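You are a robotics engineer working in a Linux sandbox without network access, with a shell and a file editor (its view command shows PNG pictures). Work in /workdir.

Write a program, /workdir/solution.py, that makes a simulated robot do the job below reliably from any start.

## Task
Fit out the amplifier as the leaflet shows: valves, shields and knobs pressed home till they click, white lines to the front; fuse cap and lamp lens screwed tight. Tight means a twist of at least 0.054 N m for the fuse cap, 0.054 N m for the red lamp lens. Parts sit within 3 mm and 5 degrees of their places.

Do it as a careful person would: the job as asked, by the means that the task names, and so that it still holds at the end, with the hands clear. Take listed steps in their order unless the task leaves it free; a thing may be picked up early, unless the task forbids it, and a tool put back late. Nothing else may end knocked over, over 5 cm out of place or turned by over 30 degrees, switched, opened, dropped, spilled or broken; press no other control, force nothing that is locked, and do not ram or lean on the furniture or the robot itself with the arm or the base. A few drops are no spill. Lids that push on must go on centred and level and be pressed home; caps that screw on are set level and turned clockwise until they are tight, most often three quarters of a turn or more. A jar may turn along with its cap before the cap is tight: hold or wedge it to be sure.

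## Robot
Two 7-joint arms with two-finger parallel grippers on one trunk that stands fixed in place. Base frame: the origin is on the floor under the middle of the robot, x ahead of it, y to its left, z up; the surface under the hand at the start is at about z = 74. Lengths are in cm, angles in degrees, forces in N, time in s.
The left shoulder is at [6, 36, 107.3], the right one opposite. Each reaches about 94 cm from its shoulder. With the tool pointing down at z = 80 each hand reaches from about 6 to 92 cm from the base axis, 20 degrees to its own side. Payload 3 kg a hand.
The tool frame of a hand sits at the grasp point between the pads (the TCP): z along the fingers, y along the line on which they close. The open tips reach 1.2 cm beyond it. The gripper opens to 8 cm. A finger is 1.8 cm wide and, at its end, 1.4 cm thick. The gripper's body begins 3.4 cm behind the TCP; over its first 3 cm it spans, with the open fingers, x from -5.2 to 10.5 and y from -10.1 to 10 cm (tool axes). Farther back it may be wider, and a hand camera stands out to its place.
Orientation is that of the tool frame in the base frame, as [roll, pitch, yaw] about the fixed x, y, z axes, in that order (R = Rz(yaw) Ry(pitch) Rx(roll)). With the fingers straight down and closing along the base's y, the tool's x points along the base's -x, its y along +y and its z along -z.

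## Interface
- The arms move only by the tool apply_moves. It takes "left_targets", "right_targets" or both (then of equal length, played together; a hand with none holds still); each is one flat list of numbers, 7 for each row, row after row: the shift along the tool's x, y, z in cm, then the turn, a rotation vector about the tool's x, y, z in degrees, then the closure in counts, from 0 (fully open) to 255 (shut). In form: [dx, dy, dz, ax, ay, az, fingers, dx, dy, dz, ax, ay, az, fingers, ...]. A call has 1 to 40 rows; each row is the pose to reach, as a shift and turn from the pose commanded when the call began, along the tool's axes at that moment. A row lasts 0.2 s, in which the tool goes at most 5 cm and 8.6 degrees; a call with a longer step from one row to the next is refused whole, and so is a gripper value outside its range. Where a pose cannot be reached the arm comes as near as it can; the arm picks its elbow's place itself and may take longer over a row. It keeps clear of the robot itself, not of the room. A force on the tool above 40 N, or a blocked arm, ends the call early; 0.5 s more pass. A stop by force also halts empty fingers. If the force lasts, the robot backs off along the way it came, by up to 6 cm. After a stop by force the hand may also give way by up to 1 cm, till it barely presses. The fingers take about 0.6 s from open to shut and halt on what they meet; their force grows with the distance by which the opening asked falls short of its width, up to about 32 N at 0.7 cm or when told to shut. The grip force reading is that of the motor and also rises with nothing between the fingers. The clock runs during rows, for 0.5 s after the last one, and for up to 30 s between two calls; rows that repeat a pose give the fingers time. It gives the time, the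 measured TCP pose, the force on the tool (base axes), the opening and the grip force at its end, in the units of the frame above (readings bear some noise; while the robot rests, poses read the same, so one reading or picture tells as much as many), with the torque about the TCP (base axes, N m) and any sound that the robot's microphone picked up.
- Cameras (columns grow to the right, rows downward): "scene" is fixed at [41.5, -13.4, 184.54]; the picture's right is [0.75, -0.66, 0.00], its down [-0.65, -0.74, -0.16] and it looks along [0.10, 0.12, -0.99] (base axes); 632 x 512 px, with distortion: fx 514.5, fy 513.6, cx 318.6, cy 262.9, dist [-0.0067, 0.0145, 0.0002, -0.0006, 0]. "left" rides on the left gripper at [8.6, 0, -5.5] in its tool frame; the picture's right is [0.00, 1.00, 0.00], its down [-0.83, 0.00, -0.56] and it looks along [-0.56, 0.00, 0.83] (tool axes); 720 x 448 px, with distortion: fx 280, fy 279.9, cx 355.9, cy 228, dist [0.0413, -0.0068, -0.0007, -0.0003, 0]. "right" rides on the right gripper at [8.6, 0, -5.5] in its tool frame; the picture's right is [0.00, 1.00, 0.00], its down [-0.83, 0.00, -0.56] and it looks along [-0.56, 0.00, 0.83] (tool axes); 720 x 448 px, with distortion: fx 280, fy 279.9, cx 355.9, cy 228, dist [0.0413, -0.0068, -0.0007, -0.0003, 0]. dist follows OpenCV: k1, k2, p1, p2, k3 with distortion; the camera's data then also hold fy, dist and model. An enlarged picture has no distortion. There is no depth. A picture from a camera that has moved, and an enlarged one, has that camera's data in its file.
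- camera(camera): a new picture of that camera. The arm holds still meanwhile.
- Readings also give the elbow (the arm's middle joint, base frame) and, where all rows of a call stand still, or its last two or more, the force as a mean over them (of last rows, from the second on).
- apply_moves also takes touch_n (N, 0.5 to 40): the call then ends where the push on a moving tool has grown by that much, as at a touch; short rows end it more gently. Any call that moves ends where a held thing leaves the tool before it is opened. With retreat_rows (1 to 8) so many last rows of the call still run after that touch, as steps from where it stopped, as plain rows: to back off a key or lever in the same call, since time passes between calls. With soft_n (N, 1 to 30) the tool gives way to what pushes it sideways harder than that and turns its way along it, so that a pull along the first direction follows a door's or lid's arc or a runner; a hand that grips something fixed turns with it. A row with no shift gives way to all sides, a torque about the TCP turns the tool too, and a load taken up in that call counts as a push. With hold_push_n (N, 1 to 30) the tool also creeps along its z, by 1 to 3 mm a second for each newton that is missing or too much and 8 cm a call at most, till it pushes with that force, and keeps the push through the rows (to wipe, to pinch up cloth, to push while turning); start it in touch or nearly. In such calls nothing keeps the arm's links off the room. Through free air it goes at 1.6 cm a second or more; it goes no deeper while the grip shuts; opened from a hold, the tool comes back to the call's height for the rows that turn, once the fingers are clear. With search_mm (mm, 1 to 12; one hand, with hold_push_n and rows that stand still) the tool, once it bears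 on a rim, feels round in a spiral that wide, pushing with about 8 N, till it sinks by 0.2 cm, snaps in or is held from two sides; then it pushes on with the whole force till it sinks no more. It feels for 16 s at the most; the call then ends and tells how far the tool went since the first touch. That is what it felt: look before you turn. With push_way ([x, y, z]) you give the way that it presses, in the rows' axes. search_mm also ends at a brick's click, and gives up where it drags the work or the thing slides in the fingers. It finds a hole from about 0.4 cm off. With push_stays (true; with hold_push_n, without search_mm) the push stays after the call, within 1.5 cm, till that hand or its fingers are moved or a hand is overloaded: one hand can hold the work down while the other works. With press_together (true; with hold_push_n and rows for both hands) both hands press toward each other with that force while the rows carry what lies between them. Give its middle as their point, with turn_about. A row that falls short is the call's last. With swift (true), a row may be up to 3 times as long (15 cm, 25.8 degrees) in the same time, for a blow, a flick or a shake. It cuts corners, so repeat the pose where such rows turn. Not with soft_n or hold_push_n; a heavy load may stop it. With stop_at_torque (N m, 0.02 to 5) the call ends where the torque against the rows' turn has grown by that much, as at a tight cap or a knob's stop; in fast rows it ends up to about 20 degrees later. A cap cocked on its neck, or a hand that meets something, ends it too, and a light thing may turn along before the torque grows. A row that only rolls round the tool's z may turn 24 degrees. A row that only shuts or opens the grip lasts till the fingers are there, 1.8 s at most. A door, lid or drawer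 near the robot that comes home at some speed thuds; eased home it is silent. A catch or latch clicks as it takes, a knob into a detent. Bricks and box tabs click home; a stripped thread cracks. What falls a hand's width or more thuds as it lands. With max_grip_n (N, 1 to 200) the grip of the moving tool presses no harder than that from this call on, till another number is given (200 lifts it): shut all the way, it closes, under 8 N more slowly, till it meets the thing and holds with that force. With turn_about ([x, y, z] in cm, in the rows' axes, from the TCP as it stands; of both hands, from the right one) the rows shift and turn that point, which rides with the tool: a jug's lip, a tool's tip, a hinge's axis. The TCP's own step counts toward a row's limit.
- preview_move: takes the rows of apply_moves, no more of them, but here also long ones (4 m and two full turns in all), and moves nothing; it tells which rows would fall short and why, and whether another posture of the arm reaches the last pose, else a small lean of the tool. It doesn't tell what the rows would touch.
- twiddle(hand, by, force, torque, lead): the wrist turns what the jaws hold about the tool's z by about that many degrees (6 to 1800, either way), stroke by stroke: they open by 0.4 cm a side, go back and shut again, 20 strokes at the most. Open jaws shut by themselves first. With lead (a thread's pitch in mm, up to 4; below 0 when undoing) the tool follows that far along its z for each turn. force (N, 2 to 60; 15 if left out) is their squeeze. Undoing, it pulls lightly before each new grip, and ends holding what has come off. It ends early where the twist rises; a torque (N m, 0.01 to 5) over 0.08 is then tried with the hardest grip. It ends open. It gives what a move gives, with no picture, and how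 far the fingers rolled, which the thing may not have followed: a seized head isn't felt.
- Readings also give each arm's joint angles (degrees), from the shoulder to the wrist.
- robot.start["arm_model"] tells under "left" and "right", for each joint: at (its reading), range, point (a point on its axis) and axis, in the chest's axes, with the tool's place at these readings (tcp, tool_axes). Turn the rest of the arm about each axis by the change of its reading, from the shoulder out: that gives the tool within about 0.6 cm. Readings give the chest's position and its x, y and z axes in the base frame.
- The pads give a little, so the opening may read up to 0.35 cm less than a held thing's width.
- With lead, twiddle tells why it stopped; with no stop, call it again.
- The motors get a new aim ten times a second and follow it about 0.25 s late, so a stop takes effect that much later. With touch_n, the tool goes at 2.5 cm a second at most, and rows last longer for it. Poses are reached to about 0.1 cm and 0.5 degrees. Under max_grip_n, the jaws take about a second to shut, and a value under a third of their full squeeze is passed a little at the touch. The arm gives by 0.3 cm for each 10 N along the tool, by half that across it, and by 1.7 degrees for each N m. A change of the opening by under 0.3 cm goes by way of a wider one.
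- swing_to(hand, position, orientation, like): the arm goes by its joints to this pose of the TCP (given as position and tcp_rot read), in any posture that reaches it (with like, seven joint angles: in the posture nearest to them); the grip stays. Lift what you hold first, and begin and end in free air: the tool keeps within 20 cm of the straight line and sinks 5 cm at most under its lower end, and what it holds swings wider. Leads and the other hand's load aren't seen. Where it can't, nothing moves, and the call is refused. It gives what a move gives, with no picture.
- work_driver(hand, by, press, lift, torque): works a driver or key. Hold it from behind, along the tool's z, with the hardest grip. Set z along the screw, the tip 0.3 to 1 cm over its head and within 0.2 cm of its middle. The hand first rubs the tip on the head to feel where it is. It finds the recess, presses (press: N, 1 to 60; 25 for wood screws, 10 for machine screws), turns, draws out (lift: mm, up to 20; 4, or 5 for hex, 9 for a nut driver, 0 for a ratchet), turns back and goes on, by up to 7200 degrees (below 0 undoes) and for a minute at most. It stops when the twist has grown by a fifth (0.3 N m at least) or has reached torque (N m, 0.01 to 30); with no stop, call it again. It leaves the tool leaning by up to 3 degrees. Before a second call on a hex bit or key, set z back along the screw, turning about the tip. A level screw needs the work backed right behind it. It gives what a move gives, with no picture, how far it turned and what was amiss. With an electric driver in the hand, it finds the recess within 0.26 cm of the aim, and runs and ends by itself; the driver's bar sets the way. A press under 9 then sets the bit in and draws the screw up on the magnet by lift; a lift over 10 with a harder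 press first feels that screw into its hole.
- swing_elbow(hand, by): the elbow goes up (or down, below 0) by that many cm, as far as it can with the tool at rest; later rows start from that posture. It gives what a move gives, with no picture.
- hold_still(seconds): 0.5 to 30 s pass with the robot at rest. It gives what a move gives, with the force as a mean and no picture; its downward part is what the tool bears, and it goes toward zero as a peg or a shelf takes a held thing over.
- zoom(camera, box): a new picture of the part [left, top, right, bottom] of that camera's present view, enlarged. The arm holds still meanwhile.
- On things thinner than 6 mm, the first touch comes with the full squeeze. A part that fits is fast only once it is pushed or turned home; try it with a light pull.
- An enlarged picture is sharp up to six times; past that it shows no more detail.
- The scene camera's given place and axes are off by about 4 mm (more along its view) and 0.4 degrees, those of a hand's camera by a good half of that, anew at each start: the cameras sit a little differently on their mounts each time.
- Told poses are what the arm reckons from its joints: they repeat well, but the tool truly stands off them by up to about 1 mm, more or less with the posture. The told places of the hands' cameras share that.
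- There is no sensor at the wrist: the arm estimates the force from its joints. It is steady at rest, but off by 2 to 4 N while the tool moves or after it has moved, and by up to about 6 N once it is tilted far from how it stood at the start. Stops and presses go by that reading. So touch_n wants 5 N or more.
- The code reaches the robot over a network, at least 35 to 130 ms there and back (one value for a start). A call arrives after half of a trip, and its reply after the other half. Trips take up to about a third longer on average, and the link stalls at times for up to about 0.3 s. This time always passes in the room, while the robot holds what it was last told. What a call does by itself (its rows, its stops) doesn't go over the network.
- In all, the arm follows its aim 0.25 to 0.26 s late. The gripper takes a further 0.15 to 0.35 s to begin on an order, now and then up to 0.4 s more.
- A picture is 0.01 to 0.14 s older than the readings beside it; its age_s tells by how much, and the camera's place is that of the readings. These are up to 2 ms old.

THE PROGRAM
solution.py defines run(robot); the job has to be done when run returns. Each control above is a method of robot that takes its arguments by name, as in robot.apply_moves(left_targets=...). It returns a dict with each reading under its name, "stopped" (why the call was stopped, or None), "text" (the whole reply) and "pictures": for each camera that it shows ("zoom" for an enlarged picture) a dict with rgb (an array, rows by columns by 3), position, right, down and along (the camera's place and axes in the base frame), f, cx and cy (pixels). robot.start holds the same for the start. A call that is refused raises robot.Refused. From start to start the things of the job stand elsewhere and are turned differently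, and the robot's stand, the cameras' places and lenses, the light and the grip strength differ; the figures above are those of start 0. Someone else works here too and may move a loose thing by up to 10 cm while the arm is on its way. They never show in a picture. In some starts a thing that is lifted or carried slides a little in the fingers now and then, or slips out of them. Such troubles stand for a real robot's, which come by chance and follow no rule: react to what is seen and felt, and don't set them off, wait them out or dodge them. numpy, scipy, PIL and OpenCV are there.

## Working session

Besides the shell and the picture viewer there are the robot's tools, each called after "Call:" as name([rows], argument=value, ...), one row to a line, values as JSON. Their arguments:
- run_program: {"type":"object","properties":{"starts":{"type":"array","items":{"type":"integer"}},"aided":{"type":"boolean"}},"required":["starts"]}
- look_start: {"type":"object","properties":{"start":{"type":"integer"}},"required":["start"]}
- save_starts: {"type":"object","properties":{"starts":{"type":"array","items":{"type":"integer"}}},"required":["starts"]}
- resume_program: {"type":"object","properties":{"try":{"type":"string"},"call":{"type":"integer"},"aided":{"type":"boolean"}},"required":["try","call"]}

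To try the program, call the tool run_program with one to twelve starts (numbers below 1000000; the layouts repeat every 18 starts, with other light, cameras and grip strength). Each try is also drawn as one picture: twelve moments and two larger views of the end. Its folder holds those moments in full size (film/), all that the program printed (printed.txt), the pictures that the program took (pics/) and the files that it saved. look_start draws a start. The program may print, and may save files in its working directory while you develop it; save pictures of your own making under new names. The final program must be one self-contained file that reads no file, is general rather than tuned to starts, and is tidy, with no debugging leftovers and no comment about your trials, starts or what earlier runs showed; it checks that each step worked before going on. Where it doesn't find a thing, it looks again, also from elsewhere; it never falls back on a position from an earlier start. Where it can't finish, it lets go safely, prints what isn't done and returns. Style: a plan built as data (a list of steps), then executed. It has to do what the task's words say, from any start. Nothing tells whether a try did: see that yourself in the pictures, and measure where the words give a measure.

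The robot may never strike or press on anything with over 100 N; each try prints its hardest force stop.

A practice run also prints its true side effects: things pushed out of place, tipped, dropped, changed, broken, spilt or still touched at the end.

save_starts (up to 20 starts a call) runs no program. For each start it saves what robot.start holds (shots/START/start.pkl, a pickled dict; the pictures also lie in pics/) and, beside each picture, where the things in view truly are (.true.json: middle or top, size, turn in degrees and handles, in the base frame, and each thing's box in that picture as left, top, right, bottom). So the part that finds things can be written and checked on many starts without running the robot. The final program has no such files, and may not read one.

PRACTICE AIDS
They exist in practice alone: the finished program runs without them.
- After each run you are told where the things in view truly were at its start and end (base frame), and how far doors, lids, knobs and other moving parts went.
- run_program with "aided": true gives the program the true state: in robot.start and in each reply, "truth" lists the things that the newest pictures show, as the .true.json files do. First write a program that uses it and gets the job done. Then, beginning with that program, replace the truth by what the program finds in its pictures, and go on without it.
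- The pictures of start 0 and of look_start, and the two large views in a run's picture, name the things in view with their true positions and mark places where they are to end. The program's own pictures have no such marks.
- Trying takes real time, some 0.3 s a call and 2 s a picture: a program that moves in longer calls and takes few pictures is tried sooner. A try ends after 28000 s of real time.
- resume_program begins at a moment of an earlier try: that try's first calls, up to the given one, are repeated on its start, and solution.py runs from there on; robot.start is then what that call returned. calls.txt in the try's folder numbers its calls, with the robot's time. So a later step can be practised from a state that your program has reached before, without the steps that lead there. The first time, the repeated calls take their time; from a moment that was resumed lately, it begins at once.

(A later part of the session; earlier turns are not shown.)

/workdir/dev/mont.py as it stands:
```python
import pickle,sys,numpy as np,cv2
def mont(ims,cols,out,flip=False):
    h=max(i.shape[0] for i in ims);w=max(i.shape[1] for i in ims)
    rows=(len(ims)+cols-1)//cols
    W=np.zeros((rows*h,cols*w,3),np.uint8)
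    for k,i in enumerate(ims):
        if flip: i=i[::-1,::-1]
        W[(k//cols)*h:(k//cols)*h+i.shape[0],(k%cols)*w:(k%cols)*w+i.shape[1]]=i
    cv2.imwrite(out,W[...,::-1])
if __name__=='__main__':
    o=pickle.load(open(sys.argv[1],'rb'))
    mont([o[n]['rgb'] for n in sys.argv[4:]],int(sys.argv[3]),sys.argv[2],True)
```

```bash
cd /workdir && cat src/40_grasp.py src/50_job.py src/60_fit.py src/90_plan.py
```

```text
# ---------------------------------------------------------------- choosing grasps

YAW_STEP = 5.0
YAWS = np.arange(-180.0, 180.0, YAW_STEP)
LEANS = np.arange(-45.0, 46.0, 5.0)
FINGER_PLAY = 0.9


def grip_height(kind, lean):
    """The grasp point's height above a part's foot."""
    return kind.tips + 1.2 * math.cos(math.radians(lean)) + 0.9 * abs(math.sin(math.radians(lean)))


def grasp(arm, kind, place, yaw, lean):
    """The pose that holds a part whose foot and turn are those of a frame."""
    return arm.wind(Pose(place.origin + UP * grip_height(kind, lean), place.yaw + yaw, lean))


def open_gap(kind):
    return 2 * kind.radius + FINGER_PLAY


def ease(arm, kind, place, solids):
    """For each yaw and lean, how easily the arm holds a part there: up to 1, below 0 not at all."""
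    poses = [grasp(arm, kind, place, yaw, lean) for yaw in YAWS for lean in LEANS]
    marks = np.array([min(arm.slack(pose) - 1.2, 5.0) / 5.0 for pose in poses])
    reached = np.flatnonzero(marks > 0)
    if len(reached):
        room = arm.room_at([poses[i] for i in reached], open_gap(kind), solids)
        marks[reached] = np.minimum(marks[reached], (room - 0.1) / 0.7)
    return marks.reshape(len(YAWS), len(LEANS))


def merit(first, second):
    """How good a grasp is that has these eases at its two ends; 0 if it can't be."""
    least = np.minimum(first, second)
    worth = 1 + np.sqrt(np.maximum(least, 0)) + 0.15 * (first + second) - 0.011 * np.abs(LEANS)
    return np.where(least > 0, worth, 0.0)


def easiest(marks):
    """For each lean, the index of the easiest yaw; of equals, the one that faces the front."""
    return np.argmax(marks - 0.0004 * np.abs(YAWS)[:, None], 0)


def sweeps(marks):
    """For each yaw and lean, how far the hand can turn clockwise from there with room to spare."""
    free = marks > 0.25
    going, sweep = free.copy(), np.zeros(marks.shape)
    for step in range(1, 25):
        going &= np.roll(free, step, 0)
        sweep += YAW_STEP * going
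    return sweep


@dataclass
class Carry:
    """One grasp of a part: the arm's poses at its two ends, and where the part is to stand."""
    arm: Arm
    part: Part
    pick: Pose
    place: Pose
    goal: Frame
    opening: float
    merit: float = 0.0
    sweep: float = 0.0      # how far the hand can turn the part clockwise at its goal


def plain_carry(arm, part, goal, room, turning=False):
    """The best way to bring a part to a goal in one grasp; its merit is 0 if there is none."""
    kind, solids = part.kind, room.solids(part)
    here, there = ease(arm, kind, part.frame, solids), ease(arm, kind, goal, solids)
    sweep = sweeps(there)
    if turning:
        there = np.minimum(there, (sweep - 25) / 40)
    first, second = [easiest(merit(here, there))] * 2 if kind.keyed else (easiest(here), easiest(there))
    columns = np.arange(len(LEANS))
    merits = merit(here[first, columns], there[second, columns])
    j = np.argmax(merits)
    return Carry(arm, part, grasp(arm, kind, part.frame, YAWS[first[j]], LEANS[j]),
                 grasp(arm, kind, goal, YAWS[second[j]], LEANS[j]), goal, open_gap(kind),
                 merits[j], sweep[second[j], j])


def raking_carry(arm, part, goal, room):
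    """A way to get a part out of an awkward place: one wide open finger rakes it into the hand."""
    kind, solids = part.kind, room.solids(part)
    limits = np.array([180.0, 45.0, 5.0, FULL_GAP / 2 - kind.radius - 0.35, 0.35, 0.45])
    lowest = -limits * (1, 1, 1, 1, 1, 0)
    dice = np.random.default_rng(0)

    def pose(yaw, lean, roll, aside, ahead, higher):
        point = Frame(part.foot, yaw).to_base([ahead, aside, grip_height(kind, lean) + higher + abs(roll) / 40])
        return arm.wind(Pose(point, yaw, lean, roll))

    tries = dice.uniform(lowest, limits, (5000, 6))
    for spread in 0.8 ** np.arange(14):
        poses = [pose(*values) for values in tries]
        marks = np.minimum(arm.room_at(poses, FULL_GAP, solids), [0.7 * arm.slack(p) - 0.2 for p in poses])
        order = np.argsort(np.abs(tries / limits) @ (0, 0.1, 0.05, 0.05, 0.05, 0.05) - np.minimum(marks, 0.6))
        pick, mark, best = poses[order[0]], marks[order[0]], tries[order[:25]]
        jitter = dice.normal(size=(300, 6)) * (10, 6, 3, 0.8, 0.2, 0.15) * spread
        tries = np.clip(np.vstack([best, np.repeat(best, 12, 0) + jitter]), lowest, limits)
    yaw = YAWS[easiest(ease(arm, kind, goal, solids))[np.argmin(np.abs(LEANS - pick.lean))]] + goal.yaw
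    hold = Frame(part.foot, pick.yaw).from_base(pick.point) * (1, 0, 1)
    place = arm.wind(Pose(Frame(goal.origin, yaw).to_base(hold), yaw, pick.lean))
    return Carry(arm, part, pick, place, Frame(goal.origin, part.turn + yaw - pick.yaw), FULL_GAP, max(mark, 0.0))


def free_spots(room):
    """Places on the table, well apart, at which a part can be set down to be taken anew."""
    points = room.amp.at(-8, -18, 0).to_base(grid(14, 24, 1.0)).reshape(-1, 3)
    space = np.min([solid.distance(points) - 0.8 * min(solid.frame.origin[2] - TABLE, 6.0)
                    for solid in room.solids()], 0)
    spots = []
    while len(spots) < 6 and space.max() > 1.5:
        spots.append(Frame(points[space.argmax()], room.amp.yaw))
        space[np.linalg.norm(points - spots[-1].origin, axis=1) < 11] = 0
    return spots


# ---------------------------------------------------------------- the job

# Hand poses (x, y, height above the table, yaw, lean) from which the whole table is seen.
LOOKOUTS = {"right": ((58, -25, 32, 0, -20), (78, -30, 32, 0, -10), (80, -18, 32, 90, -10), (62, -5, 30, 0, -20)),
            "left": ((55, 35, 36, 0, -15), (76, 26, 32, 0, -10), (64, 5, 30, 0, -20))}
# Yaws (of the right hand), leans and distances from which the sockets are seen closely.
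SOCKET_GAZES = ((0, -25, 22), (-50, -10, 20), (0, 15, 17), (0, -5, 15), (60, -10, 20), (120, -5, 19), (170, 0, 18))
ATTEMPTS = 6


def gaze(point, yaw, lean, distance):
    """The hand pose from which the camera sees a point, clear of the fingers."""
    axes = Pose(point, yaw, lean).axes
    return Pose(point - axes @ (CAMERA + distance * about_y(-25) @ UP), yaw, lean)


class Job:
    """The two arms, what they know of the room, and the moves that all steps share."""

    def __init__(self, robot):
        readings = dict(robot.start)
        self.arms = [Arm(robot, side, readings) for side in ("right", "left")]
        self.room = Room()
        self.held = None

    def travel(self, arm, pose):
        """Bring one hand to a pose, with the other one out of its way."""
        for other in self.arms:
            if other is not arm:
                self.park(other)
        if self.held:
            load = load_balls(self.held.part.kind, self.held.place.point[2] - self.held.goal.origin[2] + 0.5)
            arm.move(*arm.route(pose, self.room.solids(self.held.part), load))
        else:
            arm.move(*arm.route(pose, self.room.solids()))

    def park(self, arm):
        if np.linalg.norm(arm.aim.point - arm.parking.point) > 2.0:
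            arm.move(*arm.route(arm.parking, self.room.solids()))

    def look_about(self, arm, shift=(0.0, 0.0, 0.0)):
        """Wide views of the arm's side of the table."""
        views = []
        arm.opening = FULL_GAP
        for x, y, height, yaw, lean in LOOKOUTS[arm.side]:
            pose = Pose(np.array([x, y, TABLE + height]) + shift, yaw, lean)
            while arm.slack(pose) < 0.6:
                pose = pose.shifted((-1.0, 0.0, 0.0))
            self.travel(arm, pose)
            arm.rest()
            views.append(arm.look())
        return views

    def gauge(self, arm, shift):
        """Let an arm find the amplifier and the seat of its own camera; gives its wide views."""
        wide, close = self.look_about(arm, shift), []
        amp = spot_amplifier(wide[-1], (68, 0))
        if amp is None:
            raise Trouble("the amplifier is not seen")
        self.room.amp = amp
        self.room.leaflet = self.room.leaflet or spot_leaflet(wide, amp)
        for yaw, lean, distance in SOCKET_GAZES:
            pose = gaze(amp.to_base([-2.0, 3.0 * arm.sign, DECK]), -arm.sign * yaw, lean, distance)
            pose = pose.raised(max(TABLE + 15.0 - pose.point[2], 0.0))
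            if arm.slack(pose) > 1.0:
                self.travel(arm, pose)
                arm.rest()
                close.append(arm.look())
        arm.amp, arm.mount = calibrate(close, wide, amp, arm.mount)
        self.room.amp = arm.amp
        return wide

    def survey(self, wanted):
        """Find everything on the table; what is missed is looked for again from elsewhere."""
        for shift in ((0, 0, 0), (-3, 4, -3), (-2, -5, 3)):
            try:
                self.room = room = Room()
                views = [view for arm in self.arms for view in self.gauge(arm, shift)]
                room.leaflet = spot_leaflet(views, room.amp)
                rack = spot_rack(views[-3:])
                room.rack = rack and fit_rack(views[-3:], rack, [], 1.5)
                if room.rack is None or room.leaflet is None:
                    raise Trouble("the rack or the leaflet is not seen")
                room.parts = [Part(kind, room.rack.to_base(place), room.rack.yaw) for kind, *place in RACK_PLACES]
                room.clutter = spot_clutter(views, room.solids())
                self.list_parts(views, wanted)
                return
            except Trouble as trouble:
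                print(f"Looking again: {trouble}.")
        raise Trouble("the things of the job were not found")

    def list_parts(self, views, wanted):
        """Note anew the loose parts on the table, as many of each kind as are wanted."""
        room = self.room
        room.parts = [part for part in room.parts if part.fitted or part.kind not in LOOSE_KINDS]
        for kind in (kind for kind in LOOSE_KINDS if kind in wanted):
            for _, foot in spot_parts(views, kind, room.solids())[:wanted.count(kind)]:
                turn = line_turn(views, foot + UP * kind.height)[0] if kind.keyed else 0.0
                room.parts.append(Part(kind, foot, turn))

    def choose(self, step):
        """The next carry toward a step: to its place if that can be, or else to a free spot."""
        room, turning = self.room, step.fasten is screw_tight

        def direct(parts):
            return max((plain_carry(arm, part, step.place(arm), room, turning)
                        for arm in self.arms for part in parts), key=lambda carry: carry.merit)

        parts = room.loose(step.kind)
        if not parts:
            raise Trouble(f"no {step.kind.name} is seen")
        carry = direct(parts)
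        if carry.merit > 0:
            return carry, step.fasten
        spot = max(free_spots(room), key=lambda spot: direct([Part(step.kind, spot.origin, spot.yaw)]).merit)
        for way in (plain_carry, raking_carry):
            carry = max((way(arm, part, spot, room) for arm in self.arms for part in parts),
                        key=lambda carry: carry.merit)
            if carry.merit > 0:
                return carry, set_down
        raise Trouble(f"no {step.kind.name} can be reached")

    def sight_part(self, arm, part):
        """Note a part's exact place as the hand above it sees it."""
        if part.kind in LOOSE_KINDS:
            frame = fit_part(arm.look_at(part.top, 3.5), part.kind, part.foot)
            if frame is None:
                raise Trouble(f"the {part.kind.name} is not where it was seen")
            part.foot, part.turn = frame.origin, part.turn + wrap(frame.yaw - part.turn) * part.kind.keyed
        else:
            rack = fit_rack([arm.look()], self.room.rack, [other.shape for other in self.room.parts], 0.6)
            if rack is None:
                raise Trouble("the rack is not where it was seen")
            self.room.move_rack(rack)

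    def fetch(self, carry):
        """Take a part and lift it off."""
        arm, part, kind = carry.arm, carry.part, carry.part.kind
        above = kind.height - kind.tips + 1.7
        arm.opening = carry.opening
        self.travel(arm, carry.pick.raised(above))
        arm.rest()
        before = part.frame
        self.sight_part(arm, part)
        carry.pick = carry.pick.turned(before.origin, part.turn - before.yaw).shifted(part.foot - before.origin)
        arm.move(carry.pick.raised(above - 1.2))
        if arm.glide(carry.pick, pace=0.6, touch_n=12.0)["stopped"]:
            raise Trouble(f"the hand met something on its way down to the {kind.name}")
        arm.settle(carry.pick)
        arm.narrow(open_gap(kind))
        arm.set_fingers(0.0, kind.squeeze)
        if not arm.holds(kind):
            raise Trouble(f"the fingers did not close on the {kind.name}")
        self.held = carry
        arm.move(carry.pick.raised(3.0), pace=0.8)

    def release(self):
        """Let go of the held part and rise clear of it."""
        arm, kind = self.held.arm, self.held.part.kind
        self.held = None
        arm.ease_off()
        arm.set_fingers(open_gap(kind))
        arm.move(arm.aim.raised(kind.height - kind.tips + 1.7), pace=1.2)

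    def carry_out(self, step, wanted):
        """Do one step of the plan, by way of a free spot if need be, and again if it fails."""
        failures = 0
        for _ in range(2 * ATTEMPTS):
            try:
                carry, finish = self.choose(step)
                self.fetch(carry)
                finish(self, carry)
                carry.part.foot, carry.part.turn = carry.goal.origin, carry.goal.yaw
                if finish is step.fasten:
                    carry.part.fitted = True
                    return
            except Trouble as trouble:
                print(f"Trouble with the {step.kind.name}: {trouble}.")
                failures += 1
                if failures == ATTEMPTS:
                    break
                self.recover(wanted, failures)
        raise Trouble(f"the {step.kind.name} could not be fitted")

    def recover(self, wanted, failures):
        raise Trouble("no recovery")


# ---------------------------------------------------------------- ways of fitting a part

THREAD_TURNS, THREAD_LENGTH = 3.0, 0.4
SCREW_SQUEEZE = 20.0


def hover(job, carry):
    """Bring the held part to just above the mouth of its place."""
    kind = carry.part.kind
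    pose = carry.place.raised(kind.mouth - kind.home + 0.4)
    job.travel(carry.arm, pose.raised(0.8))
    carry.arm.move(pose, pace=0.5)
    carry.arm.settle(pose)


def push_down(arm, seat, force):
    """Go down toward a pose in short steps till the part clicks or bears a force; tells if it clicked."""
    arm.rest()
    idle = arm.force[2]
    if arm.aim.point[2] > seat.point[2] + 2.2:
        arm.glide(arm.aim.raised(seat.point[2] + 1.7 - arm.aim.point[2]), pace=0.4, touch_n=8.0)
    while (height := arm.pose.point[2] - seat.point[2]) > -0.6:
        if arm.force[2] - idle > (force if height < 0.9 else min(force, 9.0)):
            break
        reply = arm.send([arm.aim.raised(-0.15)])
        if "snap" in reply["text"]:
            arm.send([arm.aim.raised(-0.15)])
            return True
        if reply["stopped"]:
            break
    return False


def set_down(job, carry):
    job.travel(carry.arm, carry.place.raised(1.0))
    carry.arm.move(carry.place.raised(0.4), pace=0.5)
    push_down(carry.arm, carry.place, 4.5)
    job.release()


def press_home(job, carry):
    arm, kind = carry.arm, carry.part.kind
    hover(job, carry)
    if not push_down(arm, carry.place, kind.push):
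        raise Trouble("it did not click")
    job.release()


def drop_in(job, carry):
    arm, kind = carry.arm, carry.part.kind
    hover(job, carry)
    push_down(arm, carry.place.raised(0.7), kind.push)
    if arm.pose.point[2] > carry.place.point[2] + 0.6:
        raise Trouble("it did not go into its holder")
    job.release()


def screw_tight(job, carry):
    arm, kind, axis = carry.arm, carry.part.kind, carry.goal.origin
    hover(job, carry)
    push_down(arm, carry.place, kind.push)
    if abs(arm.pose.point[2] - carry.place.point[2] - THREAD_LENGTH) > 0.3:
        raise Trouble("it did not sit down on its thread")
    arm.glide(arm.aim.turned(axis, -carry.sweep))
    turned = carry.sweep
    sweep = sweeps(ease(arm, kind, carry.goal, job.room.solids(carry.part)))
    i, j = np.unravel_index(np.argmax((sweep - 20) / (10 + np.abs(LEANS))), sweep.shape)
    while turned < 360 * THREAD_TURNS + 200:
        rise = THREAD_LENGTH * max(1 - turned / (360 * THREAD_TURNS), 0.0)
        start = grasp(arm, kind, carry.goal, YAWS[i], LEANS[j]).raised(rise)
        arm.ease_off()
        arm.set_fingers(open_gap(kind))
        arm.move(start)
        arm.settle(start, 0.08)
        arm.set_fingers(0.0, SCREW_SQUEEZE)
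        if not arm.holds(kind):
            raise Trouble("it came off its thread")
        arm.glide(arm.aim.turned(axis, -sweep[i, j]).raised(-0.05))
        turned += sweep[i, j]
    job.release()


# ---------------------------------------------------------------- the plan

@dataclass(frozen=True)
class Step:
    """A kind of part, its place on the amplifier and the way it is fitted there."""
    kind: Kind
    x: float
    y: float
    fasten: object

    def place(self, arm):
        return arm.amp.at(self.x, self.y, self.kind.home)


PLAN = [
    *(Step(PREAMP, VALVE_ROW, y, press_home) for y in PREAMP_SOCKETS),
    *(Step(SHIELD, VALVE_ROW, y, press_home) for y in PREAMP_SOCKETS),
    *(Step(POWER, VALVE_ROW, y, press_home) for y in OCTAL_SOCKETS[:2]),
    Step(RECTIFIER, VALVE_ROW, OCTAL_SOCKETS[2], press_home),
    Step(FUSE, FRONT_ROW, FUSE_HOLDER, drop_in),
    Step(CAP, FRONT_ROW, FUSE_HOLDER, screw_tight),
    Step(LENS, FRONT_ROW, PILOT_LAMP, screw_tight),
    *(Step(KNOB, FRONT_ROW, y, press_home) for y in SHAFTS),
]


def run(robot):
    job, to_do = Job(robot), list(PLAN)
    try:
        job.survey([step.kind for step in to_do])
        while to_do:
            job.carry_out(to_do[0], [step.kind for step in to_do])
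            to_do.pop(0)
    except (Trouble, robot.Refused) as trouble:
        print(f"Stopped: {trouble}.")
    for arm in job.arms:
        job.park(arm)
    print("Not done: " + ", ".join(step.kind.name for step in to_do) if to_do else "All parts are fitted.")
```

```bash
cd /workdir && cat dev/d1.py dev/mock.py dev/mock2.py dev/sm.py dev/ed.py build.sh
```

```text
# ---- dev hooks: log to log.txt, snaps to out.pkl
import pickle,traceback,time
np.set_printoptions(precision=2,suppress=True,linewidth=200)
TN={PREAMP:'small preamp valve',SHIELD:'valve shield',POWER:'black power valve',RECTIFIER:'red rectifier valve',FUSE:'fuse',CAP:'fuse cap',LENS:'red lamp lens',KNOB:'cream knob'}
LOG=open('log.txt','w'); OUT=[]; NC=[0]
def log(*a): print(NC[0],*a,file=LOG,flush=True)
def extra(r): return [l for l in r['text'].split('\n') if not l.startswith(('left_','right_','chest','clock','left joints','right joints')) and 'mean' not in l and l]
class Spy:
    def __init__(s,r): s.r=r; s.start=r.start; s.Refused=r.Refused; s.last=None; s.tag=''
    def __getattr__(s,n):
        def f(**k):
            r=getattr(s.r,n)(**k); NC[0]+=1; s.last=r
            if n not in('camera','zoom') and extra(r): log('   !',extra(r))
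            return r
        return f
def keep(a,v,p):
    OUT.append((a.robot.tag+' %d'%NC[0],dict(jpg=cv2.imencode('.jpg',np.asarray(p['rgb']),[cv2.IMWRITE_JPEG_QUALITY,96,cv2.IMWRITE_JPEG_SAMPLING_FACTOR,cv2.IMWRITE_JPEG_SAMPLING_FACTOR_444])[1],f=v.focal[0],fy=v.focal[1],cx=v.centre[0],cy=v.centre[1],dist=v.dist,tcp=v.hand.point,R=v.hand.axes,gap=v.gap,mount=a.mount,side=a.side,truth=a.robot.last.get('truth'),amp=a.amp and (a.amp.origin,a.amp.yaw)))); return v
_l,_la=Arm.look,Arm.look_at
Arm.look=lambda a:keep(a,_l(a),a.robot.last['pictures'][a.side])
Arm.look_at=lambda a,*k:keep(a,_la(a,*k),a.robot.last['pictures']['zoom'])
def true(a,kind,near,tag):
    a.robot.tag=tag+' '+kind.name[:5]; a.look_at(a.pose.point-UP*(1+2*(kind.tips>3)) if tag!='after' else near,4.5)
    a.robot.tag=''
    if 'truth' not in a.robot.last: return
    T=[t for t in a.robot.last['truth'] if t['name']==TN[kind] and np.hypot(*(np.array(t['centre'])-near)[:2])<3]
    if not T: T=[t for t in a.robot.camera(camera='scene')['truth'] if t['name']==TN[kind] and np.hypot(*(np.array(t['centre'])-near)[:2])<3]
    for t in T[:1]: log('  T',tag,'inhand',Frame(a.pose.point,a.pose.yaw).from_base(t['centre']),'dyaw %.0f'%wrap(t['yaw']+90-a.pose.yaw),'tilt',t['tilt'],'| vs',(t['centre']-near)[:2],'foot %.1f'%(t['foot_top_z'][0]-74),'turn %.0f'%wrap(t['yaw']+90))
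_f=Job.fetch
def fetch(j,c):
    log('FETCH',c.part.kind.name,c.arm.side,'m%.1f'%c.merit,c.part.foot,'turn %.0f'%c.part.turn,'yaw %.0f>%.0f lean %.0f roll %.0f open %.1f'%(c.pick.yaw,c.place.yaw,c.pick.lean,c.pick.roll,c.opening),'->',c.goal.origin,'t=%.0f'%c.arm.readings['clock'])
    c.arm.robot.tag='pre '+c.part.kind.name[:5]; _f(j,c); log('  gap',c.arm.gap,c.arm.read('grip_force'),c.arm.read('joint angles')[4:]); true(c.arm,c.part.kind,c.part.foot,'lift')
Job.fetch=fetch
_h=hover
def hover(j,c):
    _h(j,c); true(c.arm,c.part.kind,c.goal.origin,'hover')
_p=push_down
def push_down(a,seat,force,*k):
    s=a.send; o=[]; a.rest(); f0=a.force
    def send(p,**k):
        r=s(p,**k); f=a.force-f0
        if np.abs(f).max()>3.5 or extra(r): o.append('%.2f[%.0f %.0f %.0f]%s'%(a.pose.point[2]-seat.point[2],*f,'*'*bool(extra(r))))
        return r
    a.send=send
    try: r=_p(a,seat,force,*k)
    finally: del a.send
    log('  push',r,*o,'end %.2f'%(a.pose.point[2]-seat.point[2])); return r
_r=Job.release
def release(j):
    c=j.held; _r(j); true(c.arm,c.part.kind,c.goal.origin,'after')
Job.release=release
_e=Arm.ease_off
def ease_off(a):
    if 1.5<a.gap<1.85:
        t=-a.read('ft_torque')@a.pose.axes[:,2]; a.rest(1.5); log('  tq %.2f %.2f z %.2f'%(t,-a.read('ft_torque')@a.pose.axes[:,2],a.read('ft_torque')[2]),a.force,a.gap,'yaw %.0f lean %.0f'%(a.pose.yaw,a.pose.lean),a.read('joint angles')[4:6])
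    _e(a)
Arm.ease_off=ease_off
_s=Job.survey
def survey(j,w):
    _s(j,w)
    for a in j.arms: log(a.side,a.amp,a.mount)
    log(j.room.rack,j.room.leaflet)
Job.survey=survey
_lp=Job.list_parts
def list_parts(j,*a):
    _lp(j,*a); log('PARTS',*['%s%s/%.0f'%(p.kind.name[-3:],p.foot[:2].round(1),p.turn) for p in j.room.parts if p.kind in LOOSE_KINDS and not p.fitted])
Job.list_parts=list_parts
_print=print
def print(*a,**k):
    _print(*a,**k)
    if not k: log('PRINT',*a)
_run=run
def run(robot):
    try: _run(Spy(robot))
    except Exception as e: log(traceback.format_exc()); _print('CRASH',repr(e))
    finally: pickle.dump(OUT,open('out.pkl','wb'))
# kinematic smoke test of solution.py: mock.py LAYOUT
import sys,os,pickle,numpy as np,types
from scipy.spatial.transform import Rotation as Ro
n=int(sys.argv[1]); os.makedirs(f'/tmp/mock{n}',exist_ok=True); os.chdir(f'/tmp/mock{n}')
sys.path[:0]=['/workdir','/workdir/dev']
import solution as S, world
r0=world.mkroom(n); K={k.name:k for k in vars(S).values() if isinstance(k,S.Kind)}
parts=[S.Part(K[p.kind.name],p.foot,p.turn) for p in r0.parts]; F=lambda f:S.Frame(f.origin,f.yaw)
class Bot:
    class Refused(Exception): pass
    def __init__(s):
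        s.start=pickle.load(open(f'/workdir/shots/{n}/start.pkl','rb')); s.r=dict(s.start); s.held={}; s.r['text']=''
        s.P={h:np.array(s.r[h+'_position']) for h in('left','right')}; s.R={h:Ro.from_euler('xyz',s.r[h+'_tcp_rot'],degrees=True) for h in s.P}
    def apply_moves(s,left_targets=None,right_targets=None,**k):
        h='left' if left_targets else 'right'; T=np.reshape(left_targets or right_targets,(-1,7)); assert len(T)<=40; s.r['text']=''
        D=np.vstack([np.zeros(7),T]); assert np.linalg.norm(np.diff(D[:,:3],axis=0),axis=1).max()<=5
        Q=Ro.from_rotvec(D[:,3:6],degrees=True); assert np.degrees((Q[:-1].inv()*Q[1:]).magnitude()).max()<=8.6
        s.P[h]=s.P[h]+s.R[h].apply(T[-1,:3]); s.R[h]=s.R[h]*Q[-1]; gap=8*(1-T[-1,6]/255); P=s.P[h].copy(); f=0; e=s.R[h].as_euler('xyz',degrees=True)
        if gap>0.01: s.held.pop(h,None)
        elif h not in s.held:
            p=min(parts,key=lambda p:np.linalg.norm(p.foot+[0,0,p.kind.tips+1.2]-P)-2*p.kind.radius); s.held[h]=(p,P[2]-p.foot[2],p.turn-e[2])
        if h in s.held:
            p,dz,dt=s.held[h]; gap=2*p.kind.radius; on=np.all(np.abs(r0.amp.from_base(P)[:2])<(9,16))
            floor=74+(p.kind.home+.4*(p.kind in(S.CAP,S.LENS))-.5*(p.kind is S.FUSE) if on else 0)+dz
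            if P[2]<floor:
                f=22*(floor-P[2]); P[2]=floor
                if on and not p.fitted and p.kind not in(S.CAP,S.LENS,S.FUSE): s.r['text']='heard: snap'; p.fitted=True
            p.foot=P-[0,0,dz]; p.turn=dt+e[2]
        s.r.update({h+'_position':P,h+'_tcp_rot':e,h+'_finger_gap':gap,h+'_ft_force':[0,0,f],h+'_ft_torque':[0,0,.2*(gap<1.9)]}); s.r['clock']+=.6+.2*len(T); return dict(s.r)
    def hold_still(s,seconds): s.r['text']=''; s.r['clock']+=seconds; return dict(s.r)
    def camera(s,camera): return {'pictures':s.start['pictures']}
    def zoom(s,camera,box): return {'pictures':{'zoom':s.start['pictures'][camera]}}
def fake(name,f):
    if not hasattr(S,name): return
    real=getattr(S,name); cnt=[0]
    def g(*a,**k):
        cnt[0]+=1
        if cnt[0]<3:
            try: real(*a,**k)
            except S.Trouble: pass
        return f(*a,**k)
    setattr(S,name,g)
fake('spot_amplifier',lambda *a:F(r0.amp)); fake('calibrate',lambda *a:(F(r0.amp),np.zeros(6))); fake('spot_leaflet',lambda *a:F(r0.leaflet))
fake('spot_rack',lambda *a:F(r0.rack)); fake('fit_rack',lambda *a:F(r0.rack)); fake('spot_clutter',lambda *a:[])
fake('spot_parts',lambda v,k,s:[(1,p.foot) for p in parts if p.kind is k and p.foot[2]<75])
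fake('fit_part',lambda v,k,near,*a:min((p for p in parts if p.kind is k),key=lambda p:np.linalg.norm(p.foot-near)).frame)
fake('line_turn',lambda v,top:(S.wrap(min(parts,key=lambda p:np.linalg.norm(p.top-top)).turn),3))
if os.path.exists('/workdir/dev/mock2.py'): exec(open('/workdir/dev/mock2.py').read())
b=Bot(); S.run(b); print('clock',b.r['clock'])
_bi=Bot.__init__
def _i(s):
    _bi(s); s.start['truth']=[{'name':'valve shield','centre':next(p for p in parts if p.kind is S.SHIELD).foot}]
Bot.__init__=_i
# montage of snaps: sm.py cols scale RUN:idx,idx|RUN:name ...
import sys,pickle,cv2,numpy as np
from mont import mont
def load(run):
    O=pickle.load(open(f'/workdir/runs/{run}/out.pkl','rb'))
    for n,p in O:
        if 'jpg' in p: p['rgb']=cv2.imdecode(p['jpg'],1)
    return O
if __name__=='__main__':
    s=float(sys.argv[2]); ims=[]
    for a in sys.argv[3:]:
        run,sel=a.split(':'); O=load(run.replace('_','_start'))
        I=[int(i) for i in sel.split(',')] if sel[-1].isdigit() else [i for i,o in enumerate(O) if any(w in o[0] for w in sel.split(','))]
        for i in I:
            im=O[i][1]['rgb'][::-1,::-1].astype(float); im=np.clip(im/np.percentile(im,85)*150,0,255).astype(np.uint8)
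            im=cv2.resize(im,(int(720*s),int(448*s)),interpolation=cv2.INTER_AREA); cv2.putText(im,f'{run} {i} {O[i][0]}',(3,14),0,.45,(0,255,0),1); ims.append(im)
    mont(ims,int(sys.argv[1]),'/workdir/v/a.png')
def sub(f,a,b):
    f='/workdir/'+f; s=open(f).read(); assert s.count(a)==1,(f,s.count(a),a); open(f,'w').write(s.replace(a,b,1))
def cut(f,a,z,b=''):
    "replace from a up to (not including) z"
    f='/workdir/'+f; s=open(f).read(); i=s.index(a); j=s.index(z,i+1) if z else len(s); open(f,'w').write(s[:i]+b+s[j:])
#!/bin/bash
cd /workdir; cat src/*.py "$@" > solution.py; cat src/*.py > dev/lib.py; python3 -m py_compile solution.py
```

```bash
cd /workdir && cut -c1-330 runs/021_start5/log.txt | head -12; echo; cut -c1-400 runs/021_start1/log.txt | grep -v "^  \|Trace" | grep -v " gap "
```

```text
0 FETCH preamp valve left m2.3 [58.3 30.3 75.1] turn 30 yaw -55>-85 lean 0 roll 0 open 3.0 -> [65.4 18.  79.7] t=0
15   gap 2.08 21.0 [ -4.7  25.7 -45. ]
16   T lift inhand [-0.03  0.05 -0.88] dyaw 84 tilt 1 | vs [0. 0.] foot 4.1 turn 29
16 TEST turn 6.0
17    ! ['stopped in row 8 (left hand): the held thing left the tool; the commanded pose is now the measured one']
17 Traceback (most recent call last):
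  File "solution.py", line 1416, in run
    try: _run(Spy(robot))
         ~~~~^^^^^^^^^^^^
  File "solution.py", line 1444, in _run
    hover(j,c)
    ~~~~~^^^^^

0 FETCH preamp valve left m2.3 [66.3 28.7 75.1] turn -29 yaw -114>-85 lean 0 roll 0 open 3.0 -> [65.4 13.  79.7] t=0
16   T lift inhand [-0.03 -0.09 -0.92] dyaw 84 tilt 1 | vs [0. 0.] foot 4.1 turn -30
16 TEST turn 9.600000000000001
27   T hover inhand [ 0.03  0.04 -0.9 ] dyaw 84 tilt 0 | vs [0. 0.] foot 7.5 turn 9
43    ! ['heard: snap']
44   push True 0.54[-0 1 5] 0.48[-1 1 7] 0.40[-2 2 8] 0.32[-2 1 10] 0.07[-2 1 8]* -0.01[-2 2 10] end -0.01
46   T snapped inhand [ 0.05 -0.01 -0.89] dyaw 84 tilt 0 | vs [0. 0.] foot 5.7 turn 8
51   T after inhand [ 0.13 -0.05 -5.5 ] dyaw 84 tilt 1 | vs [0. 0.] foot 5.7 turn -2
51 FETCH preamp valve left m2.2 [72.4 25.3 75.1] turn -29 yaw -124>-95 lean -10 roll 0 open 3.0 -> [65.4  7.6 79.7] t=60
61   T lift inhand [ 0.06 -0.04 -1.12] dyaw 95 tilt 0 | vs [-0.1 -0.1] foot 4.1 turn -29
61 TEST turn 20.8
67   T hover inhand [ 0.07  0.   -1.11] dyaw 95 tilt 0 | vs [ 0.  -0.1] foot 7.5 turn 21
86   push False 0.55[-2 4 4] 0.48[-1 3 6] 0.42[-3 4 6] 0.39[-3 2 7] 0.29[-4 3 10] 0.01[-6 3 10] 0.00[-2 4 11] 0.00[-6 6 17] 0.00[-3 6 17] end 0.00
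89    ! ['heard: snap']
98   twist 19:0.00 17:0.00 15:0.00 13:0.00 11:0.01 9:0.01 7:0.01 5:0.01 3:0.01 1:0.01
106   push False 0.00[-3 1 6] 0.00[-3 2 8] 0.00[-4 3 12] 0.00[-2 2 13] -0.01[-5 6 17] end -0.01
110   T after inhand [-0.16 -0.06 -5.53] dyaw 96 tilt 2 | vs [0. 0.] foot 5.7 turn 2
110 FETCH preamp valve left m2.2 [78.5 21.9 75.1] turn -29 yaw -99>-70 lean -10 roll 0 open 3.0 -> [65.4  2.2 79.7] t=119
125   T lift inhand [ 0.02 -0.01 -1.16] dyaw 70 tilt 1 | vs [0. 0.] foot 4.0 turn -29
125 TEST search 0.5599999999999999
136   T hover inhand [ 0.07  0.02 -1.2 ] dyaw 70 tilt 1 | vs [ 0.2 -0.6] foot 7.3 turn 0
144   push False 1.47[-1 1 6] 1.47[-1 2 9] 1.46[-2 2 10] end 1.46
146    ! ['the left tool went since the first touch: [-0.22, 0.28, -0.69]', 'stopped in row 3 (left hand): it sank and bears again, or is held from two sides; the commanded pose is now the measured one']
146   searched [ 0.08 -0.33  0.81] [0.7 1.3 1.2] 5s
147    up [ 0.08 -0.33  1.01] [ 1.7 -0.8 -0.6]
160 FETCH shield right m2.2 [ 79.1 -25.8  74. ] turn -19 yaw -19>0 lean 10 roll 0 open 3.8 -> [65.4 13.  79.8] t=182
176   T lift inhand [ 0.08 -0.05 -2.08] dyaw -0 tilt 1 | vs [ 0.  -0.1] foot 3.0 turn -19
176 TEST regrasp 0.48
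186   T hover inhand [ 0.09 -0.02 -2.11] dyaw -0 tilt 0 | vs [0.6 0. ] foot 11.4 turn 0
189    ! ["stopped in row 7 (right hand): the force on the tool changed by as much as was asked; the commanded pose now lies on the row's line, as far along as the tool got"]
216   push False 4.88[-1 -0 1]* 4.86[-1 -0 5] 4.83[-1 -1 6] 4.81[-3 -1 7] 3.93[-4 -0 2] 2.64[-4 1 2] 2.47[-4 1 2] 2.10[-5 -0 2] 2.01[-5 -1 2] 1.48[-4 -1 1] 1.36[-4 -1 2] 1.25[-5 -0 3] 1.25[-4 -1 4] 1.24[-6 -2 8] 1.24[-6 -2 9] end 1.24
219   T dropped inhand [ 0.2  -0.04 -2.07] dyaw -0 tilt 5 | vs [ 0.5 -0.1] foot 6.9 turn 0
228   push False 0.68[-1 -2 5] 0.68[-2 -1 6] 0.67[-3 -2 9] 0.67[-1 -1 11] end 0.67
232   T after inhand [ 0.54  0.02 -5.39] dyaw 1 tilt 5 | vs [0.5 0. ] foot 6.9 turn 1
232 FETCH shield right m2.3 [ 71.  -23.6  74. ] turn 107 yaw 107>-35 lean 0 roll 0 open 3.8 -> [65.4  7.6 79.8] t=264
247   T lift inhand [ 0.1   0.02 -2.05] dyaw -0 tilt 0 | vs [-0.1  0.1] foot 3.0 turn 107
247 TEST search 0.48
259   T hover inhand [ 0.16 -0.03 -2.08] dyaw 0 tilt 0 | vs [ 0.5 -0.4] foot 11.4 turn -35
262    ! ["stopped in row 7 (right hand): the force on the tool changed by as much as was asked; the commanded pose now lies on the row's line, as far along as the tool got"]
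266   push False 4.96[-1 -1 2]* 4.96[-3 -0 4] 4.94[-4 0 6] 4.94[-4 -0 8] 4.91[-5 -0 11] end 4.91
268    ! ['the right tool went since the first touch: [-0.34, 0.02, -3.61]', 'stopped in row 3 (right hand): it sank and bears again, or is held from two sides; the commanded pose is now the measured one']
268   searched [ 0.08 -0.14  1.3 ] [-2.4  2.1 -0.5] 6s
269    up [ 0.07 -0.16  1.63] [-0.7  0.6 -1.9]
273   T after inhand [-0.14  0.07 -7.35] dyaw 6 tilt 0 | vs [0. 0.] foot 5.9 turn -29
273 FETCH shield right m2.0 [ 87.2 -32.2  74. ] turn 0 yaw 185>-35 lean -25 roll 0 open 3.8 -> [65.4  2.2 79.8] t=324
289   T lift inhand [-0.09  0.11 -2.31] dyaw 175 tilt 0 | vs [ 0.1 -0.1] foot 3.0 turn 0
289 TEST tilt 6.4
301   T hover inhand [ 0.23 -0.06 -2.25] dyaw 179 tilt 7 | vs [-0.3  0.1] foot 11.2 turn 144
318   push False 0.25[-1 0 4] 0.20[-1 -0 6] 0.15[-2 -0 7] 0.14[-2 -0 10] 0.13[-3 -2 14] end 0.13
322   T after inhand [ 0.51 -0.03 -6.07] dyaw -178 tilt 0 | vs [0. 0.] foot 5.9 turn 147
322 FETCH power valve left m2.3 [74.3 31.1 74.4] turn -29 yaw -29>0 lean 0 roll 0 open 3.9 -> [65.4 -3.7 79.7] t=391
338   T lift inhand [-0.1   0.03 -2.88] dyaw 0 tilt 0 | vs [-0.1  0.1] foot 3.4 turn -29
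338 TEST turn 12.8
349   T hover inhand [-0.09 -0.01 -2.86] dyaw 0 tilt 0 | vs [-0.1  0. ] foot 7.5 turn 13
368    ! ['heard: snap']
369   push True 0.98[1 1 4] 0.90[0 -1 6] 0.73[0 1 6] 0.64[-0 0 7] 0.63[1 1 9] 0.55[-2 1 11] 0.53[0 1 11] 0.47[0 1 13] 0.42[-2 3 16] 0.38[-1 2 17] 0.04[-2 1 14]* 0.01[-2 3 17] end 0.01
371   T snapped inhand [-0.07 -0.   -2.9 ] dyaw 0 tilt 1 | vs [0. 0.] foot 5.7 turn 13
376   T after inhand [-0.1  -0.02 -8.05] dyaw 0 tilt 0 | vs [0. 0.] foot 5.7 turn 0
376 FETCH power valve left m2.2 [80.4 27.7 74.4] turn -29 yaw -169>-140 lean -5 roll 0 open 3.9 -> [65.4 -9.4 79.7] t=457
391   T lift inhand [ 0.03 -0.01 -2.97] dyaw 140 tilt 0 | vs [0. 0.] foot 3.5 turn -29
391 TEST tilt 8.0
402   T hover inhand [ 0.41 -0.03 -2.96] dyaw 141 tilt 8 | vs [0.5 0.4] foot 7.3 turn 1
424   push False 0.95[0 -0 4] 0.85[1 -0 5] 0.75[-0 1 5] 0.60[-2 1 7] 0.60[-2 0 9] 0.57[-3 2 11] 0.55[-4 2 13] 0.57[-4 3 15] 0.53[-5 3 17] 0.48[-6 4 18] 0.43[-5 3 22] 0.41[-5 3 24] 0.37[-3 2 24] 0.31[-4 4 27] end 0.31
428   T after inhand [ 0.84  0.01 -7.98] dyaw 139 tilt 5 | vs [0.4 0. ] foot 6.0 turn -1
428 FETCH rectifier left m2.1 [68.1 34.5 74.4] turn -29 yaw -94>-65 lean 10 roll 0 open 3.9 -> [ 65.4 -15.1  79.7] t=518
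443   T lift inhand [ 0.   -0.01 -2.24] dyaw 65 tilt 0 | vs [0. 0.] foot 3.4 turn -29
443 TEST search 0.6400000000000001
455   T hover inhand [ 0.01  0.03 -2.24] dyaw 65 tilt 0 | vs [ 0.3 -0.6] foot 7.5 turn 0
464   push False 1.40[0 0 5] 1.40[1 0 8] 1.40[1 -1 8] 1.40[0 0 12] end 1.40
466    ! ['the left tool went since the first touch: [0.07, 0.63, -0.01]']
466   searched [ 0.34 -0.04  1.39] [-1.3 -0.3  6.2] 17s
467    up [ 0.37 -0.06  1.4 ] [-0.6  0.1  2. ]
480 FETCH knob right m2.3 [ 58.8 -25.5  74. ] turn -17 yaw -62>-45 lean 0 roll 0 open 3.0 -> [59.1 13.  79.9] t=597
496   T lift inhand [ 0.    0.07 -0.61] dyaw 45 tilt 1 | vs [0.1 0.1] foot 3.0 turn -17
496 TEST turn 11.200000000000001
506   T hover inhand [ 0.01  0.03 -0.65] dyaw 45 tilt 1 | vs [0. 0.] foot 7.4 turn 11
519    ! ['heard: snap']
520   push True -0.04[-0 -2 4]* -0.04[-2 -2 8] end -0.04
521    ! ['heard: pop']
522   T snapped inhand [ 0.02 -0.01 -0.6 ] dyaw 46 tilt 0 | vs [0. 0.] foot 5.9 turn 12
527   T after inhand [-0.06  0.02 -3.6 ] dyaw 46 tilt 0 | vs [0. 0.] foot 5.9 turn 1
527 FETCH knob right m2.1 [ 50.8 -29.   74. ] turn -25 yaw 155>180 lean 0 roll 0 open 3.0 -> [59.1  8.3 79.9] t=660
543   T lift inhand [ 0.01  0.07 -0.63] dyaw -180 tilt 0 | vs [ 0.  -0.1] foot 3.0 turn -25
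543 TEST turn -22.400000000000002
554   T hover inhand [ 0.07 -0.01 -0.56] dyaw 180 tilt 0 | vs [0. 0.] foot 7.5 turn -23
571   push False -0.08[2 2 4] -0.08[-1 -1 8] -0.08[-0 -0 10] -0.09[-1 -1 13] end -0.09
575    ! ['heard: snap']
584   twist -21:-0.08 -19:-0.07 -17:-0.08 -15:-0.08 -13:-0.09 -11:-0.08 -10:-0.09 -7:-0.09 -6:-0.09 -4:-0.10 -1:-0.10
591   push False -0.10[0 -3 4] -0.11[-2 -4 8] -0.11[-4 -4 11] -0.11[-6 -5 15] end -0.11
595   T after inhand [ 0.08  0.02 -3.62] dyaw 161 tilt 0 | vs [0. 0.] foot 5.9 turn -20
595 FETCH knob right m2.1 [ 69.8 -39.7  74. ] turn -174 yaw 6>180 lean 0 roll 0 open 3.0 -> [59.1  3.6 79.9] t=739
<run_path>.Trouble: the fingers did not close on the knob
```

View /workdir/runs/021_start1/film.png

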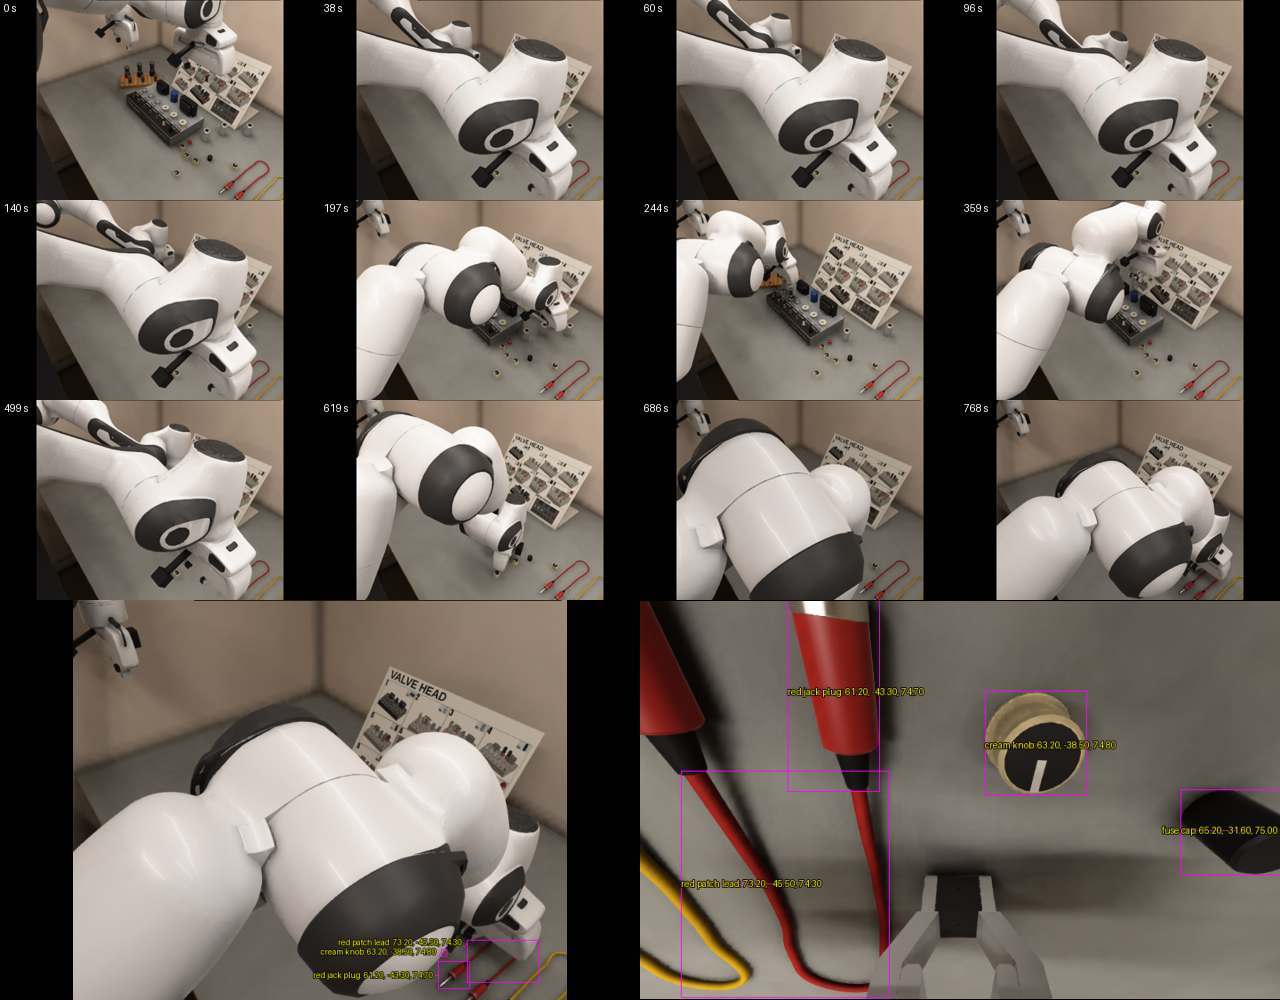

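```bash
cd /workdir
cd dev; python3 sm.py 3 0.6 021_1:front
```

```text
(no output)
```

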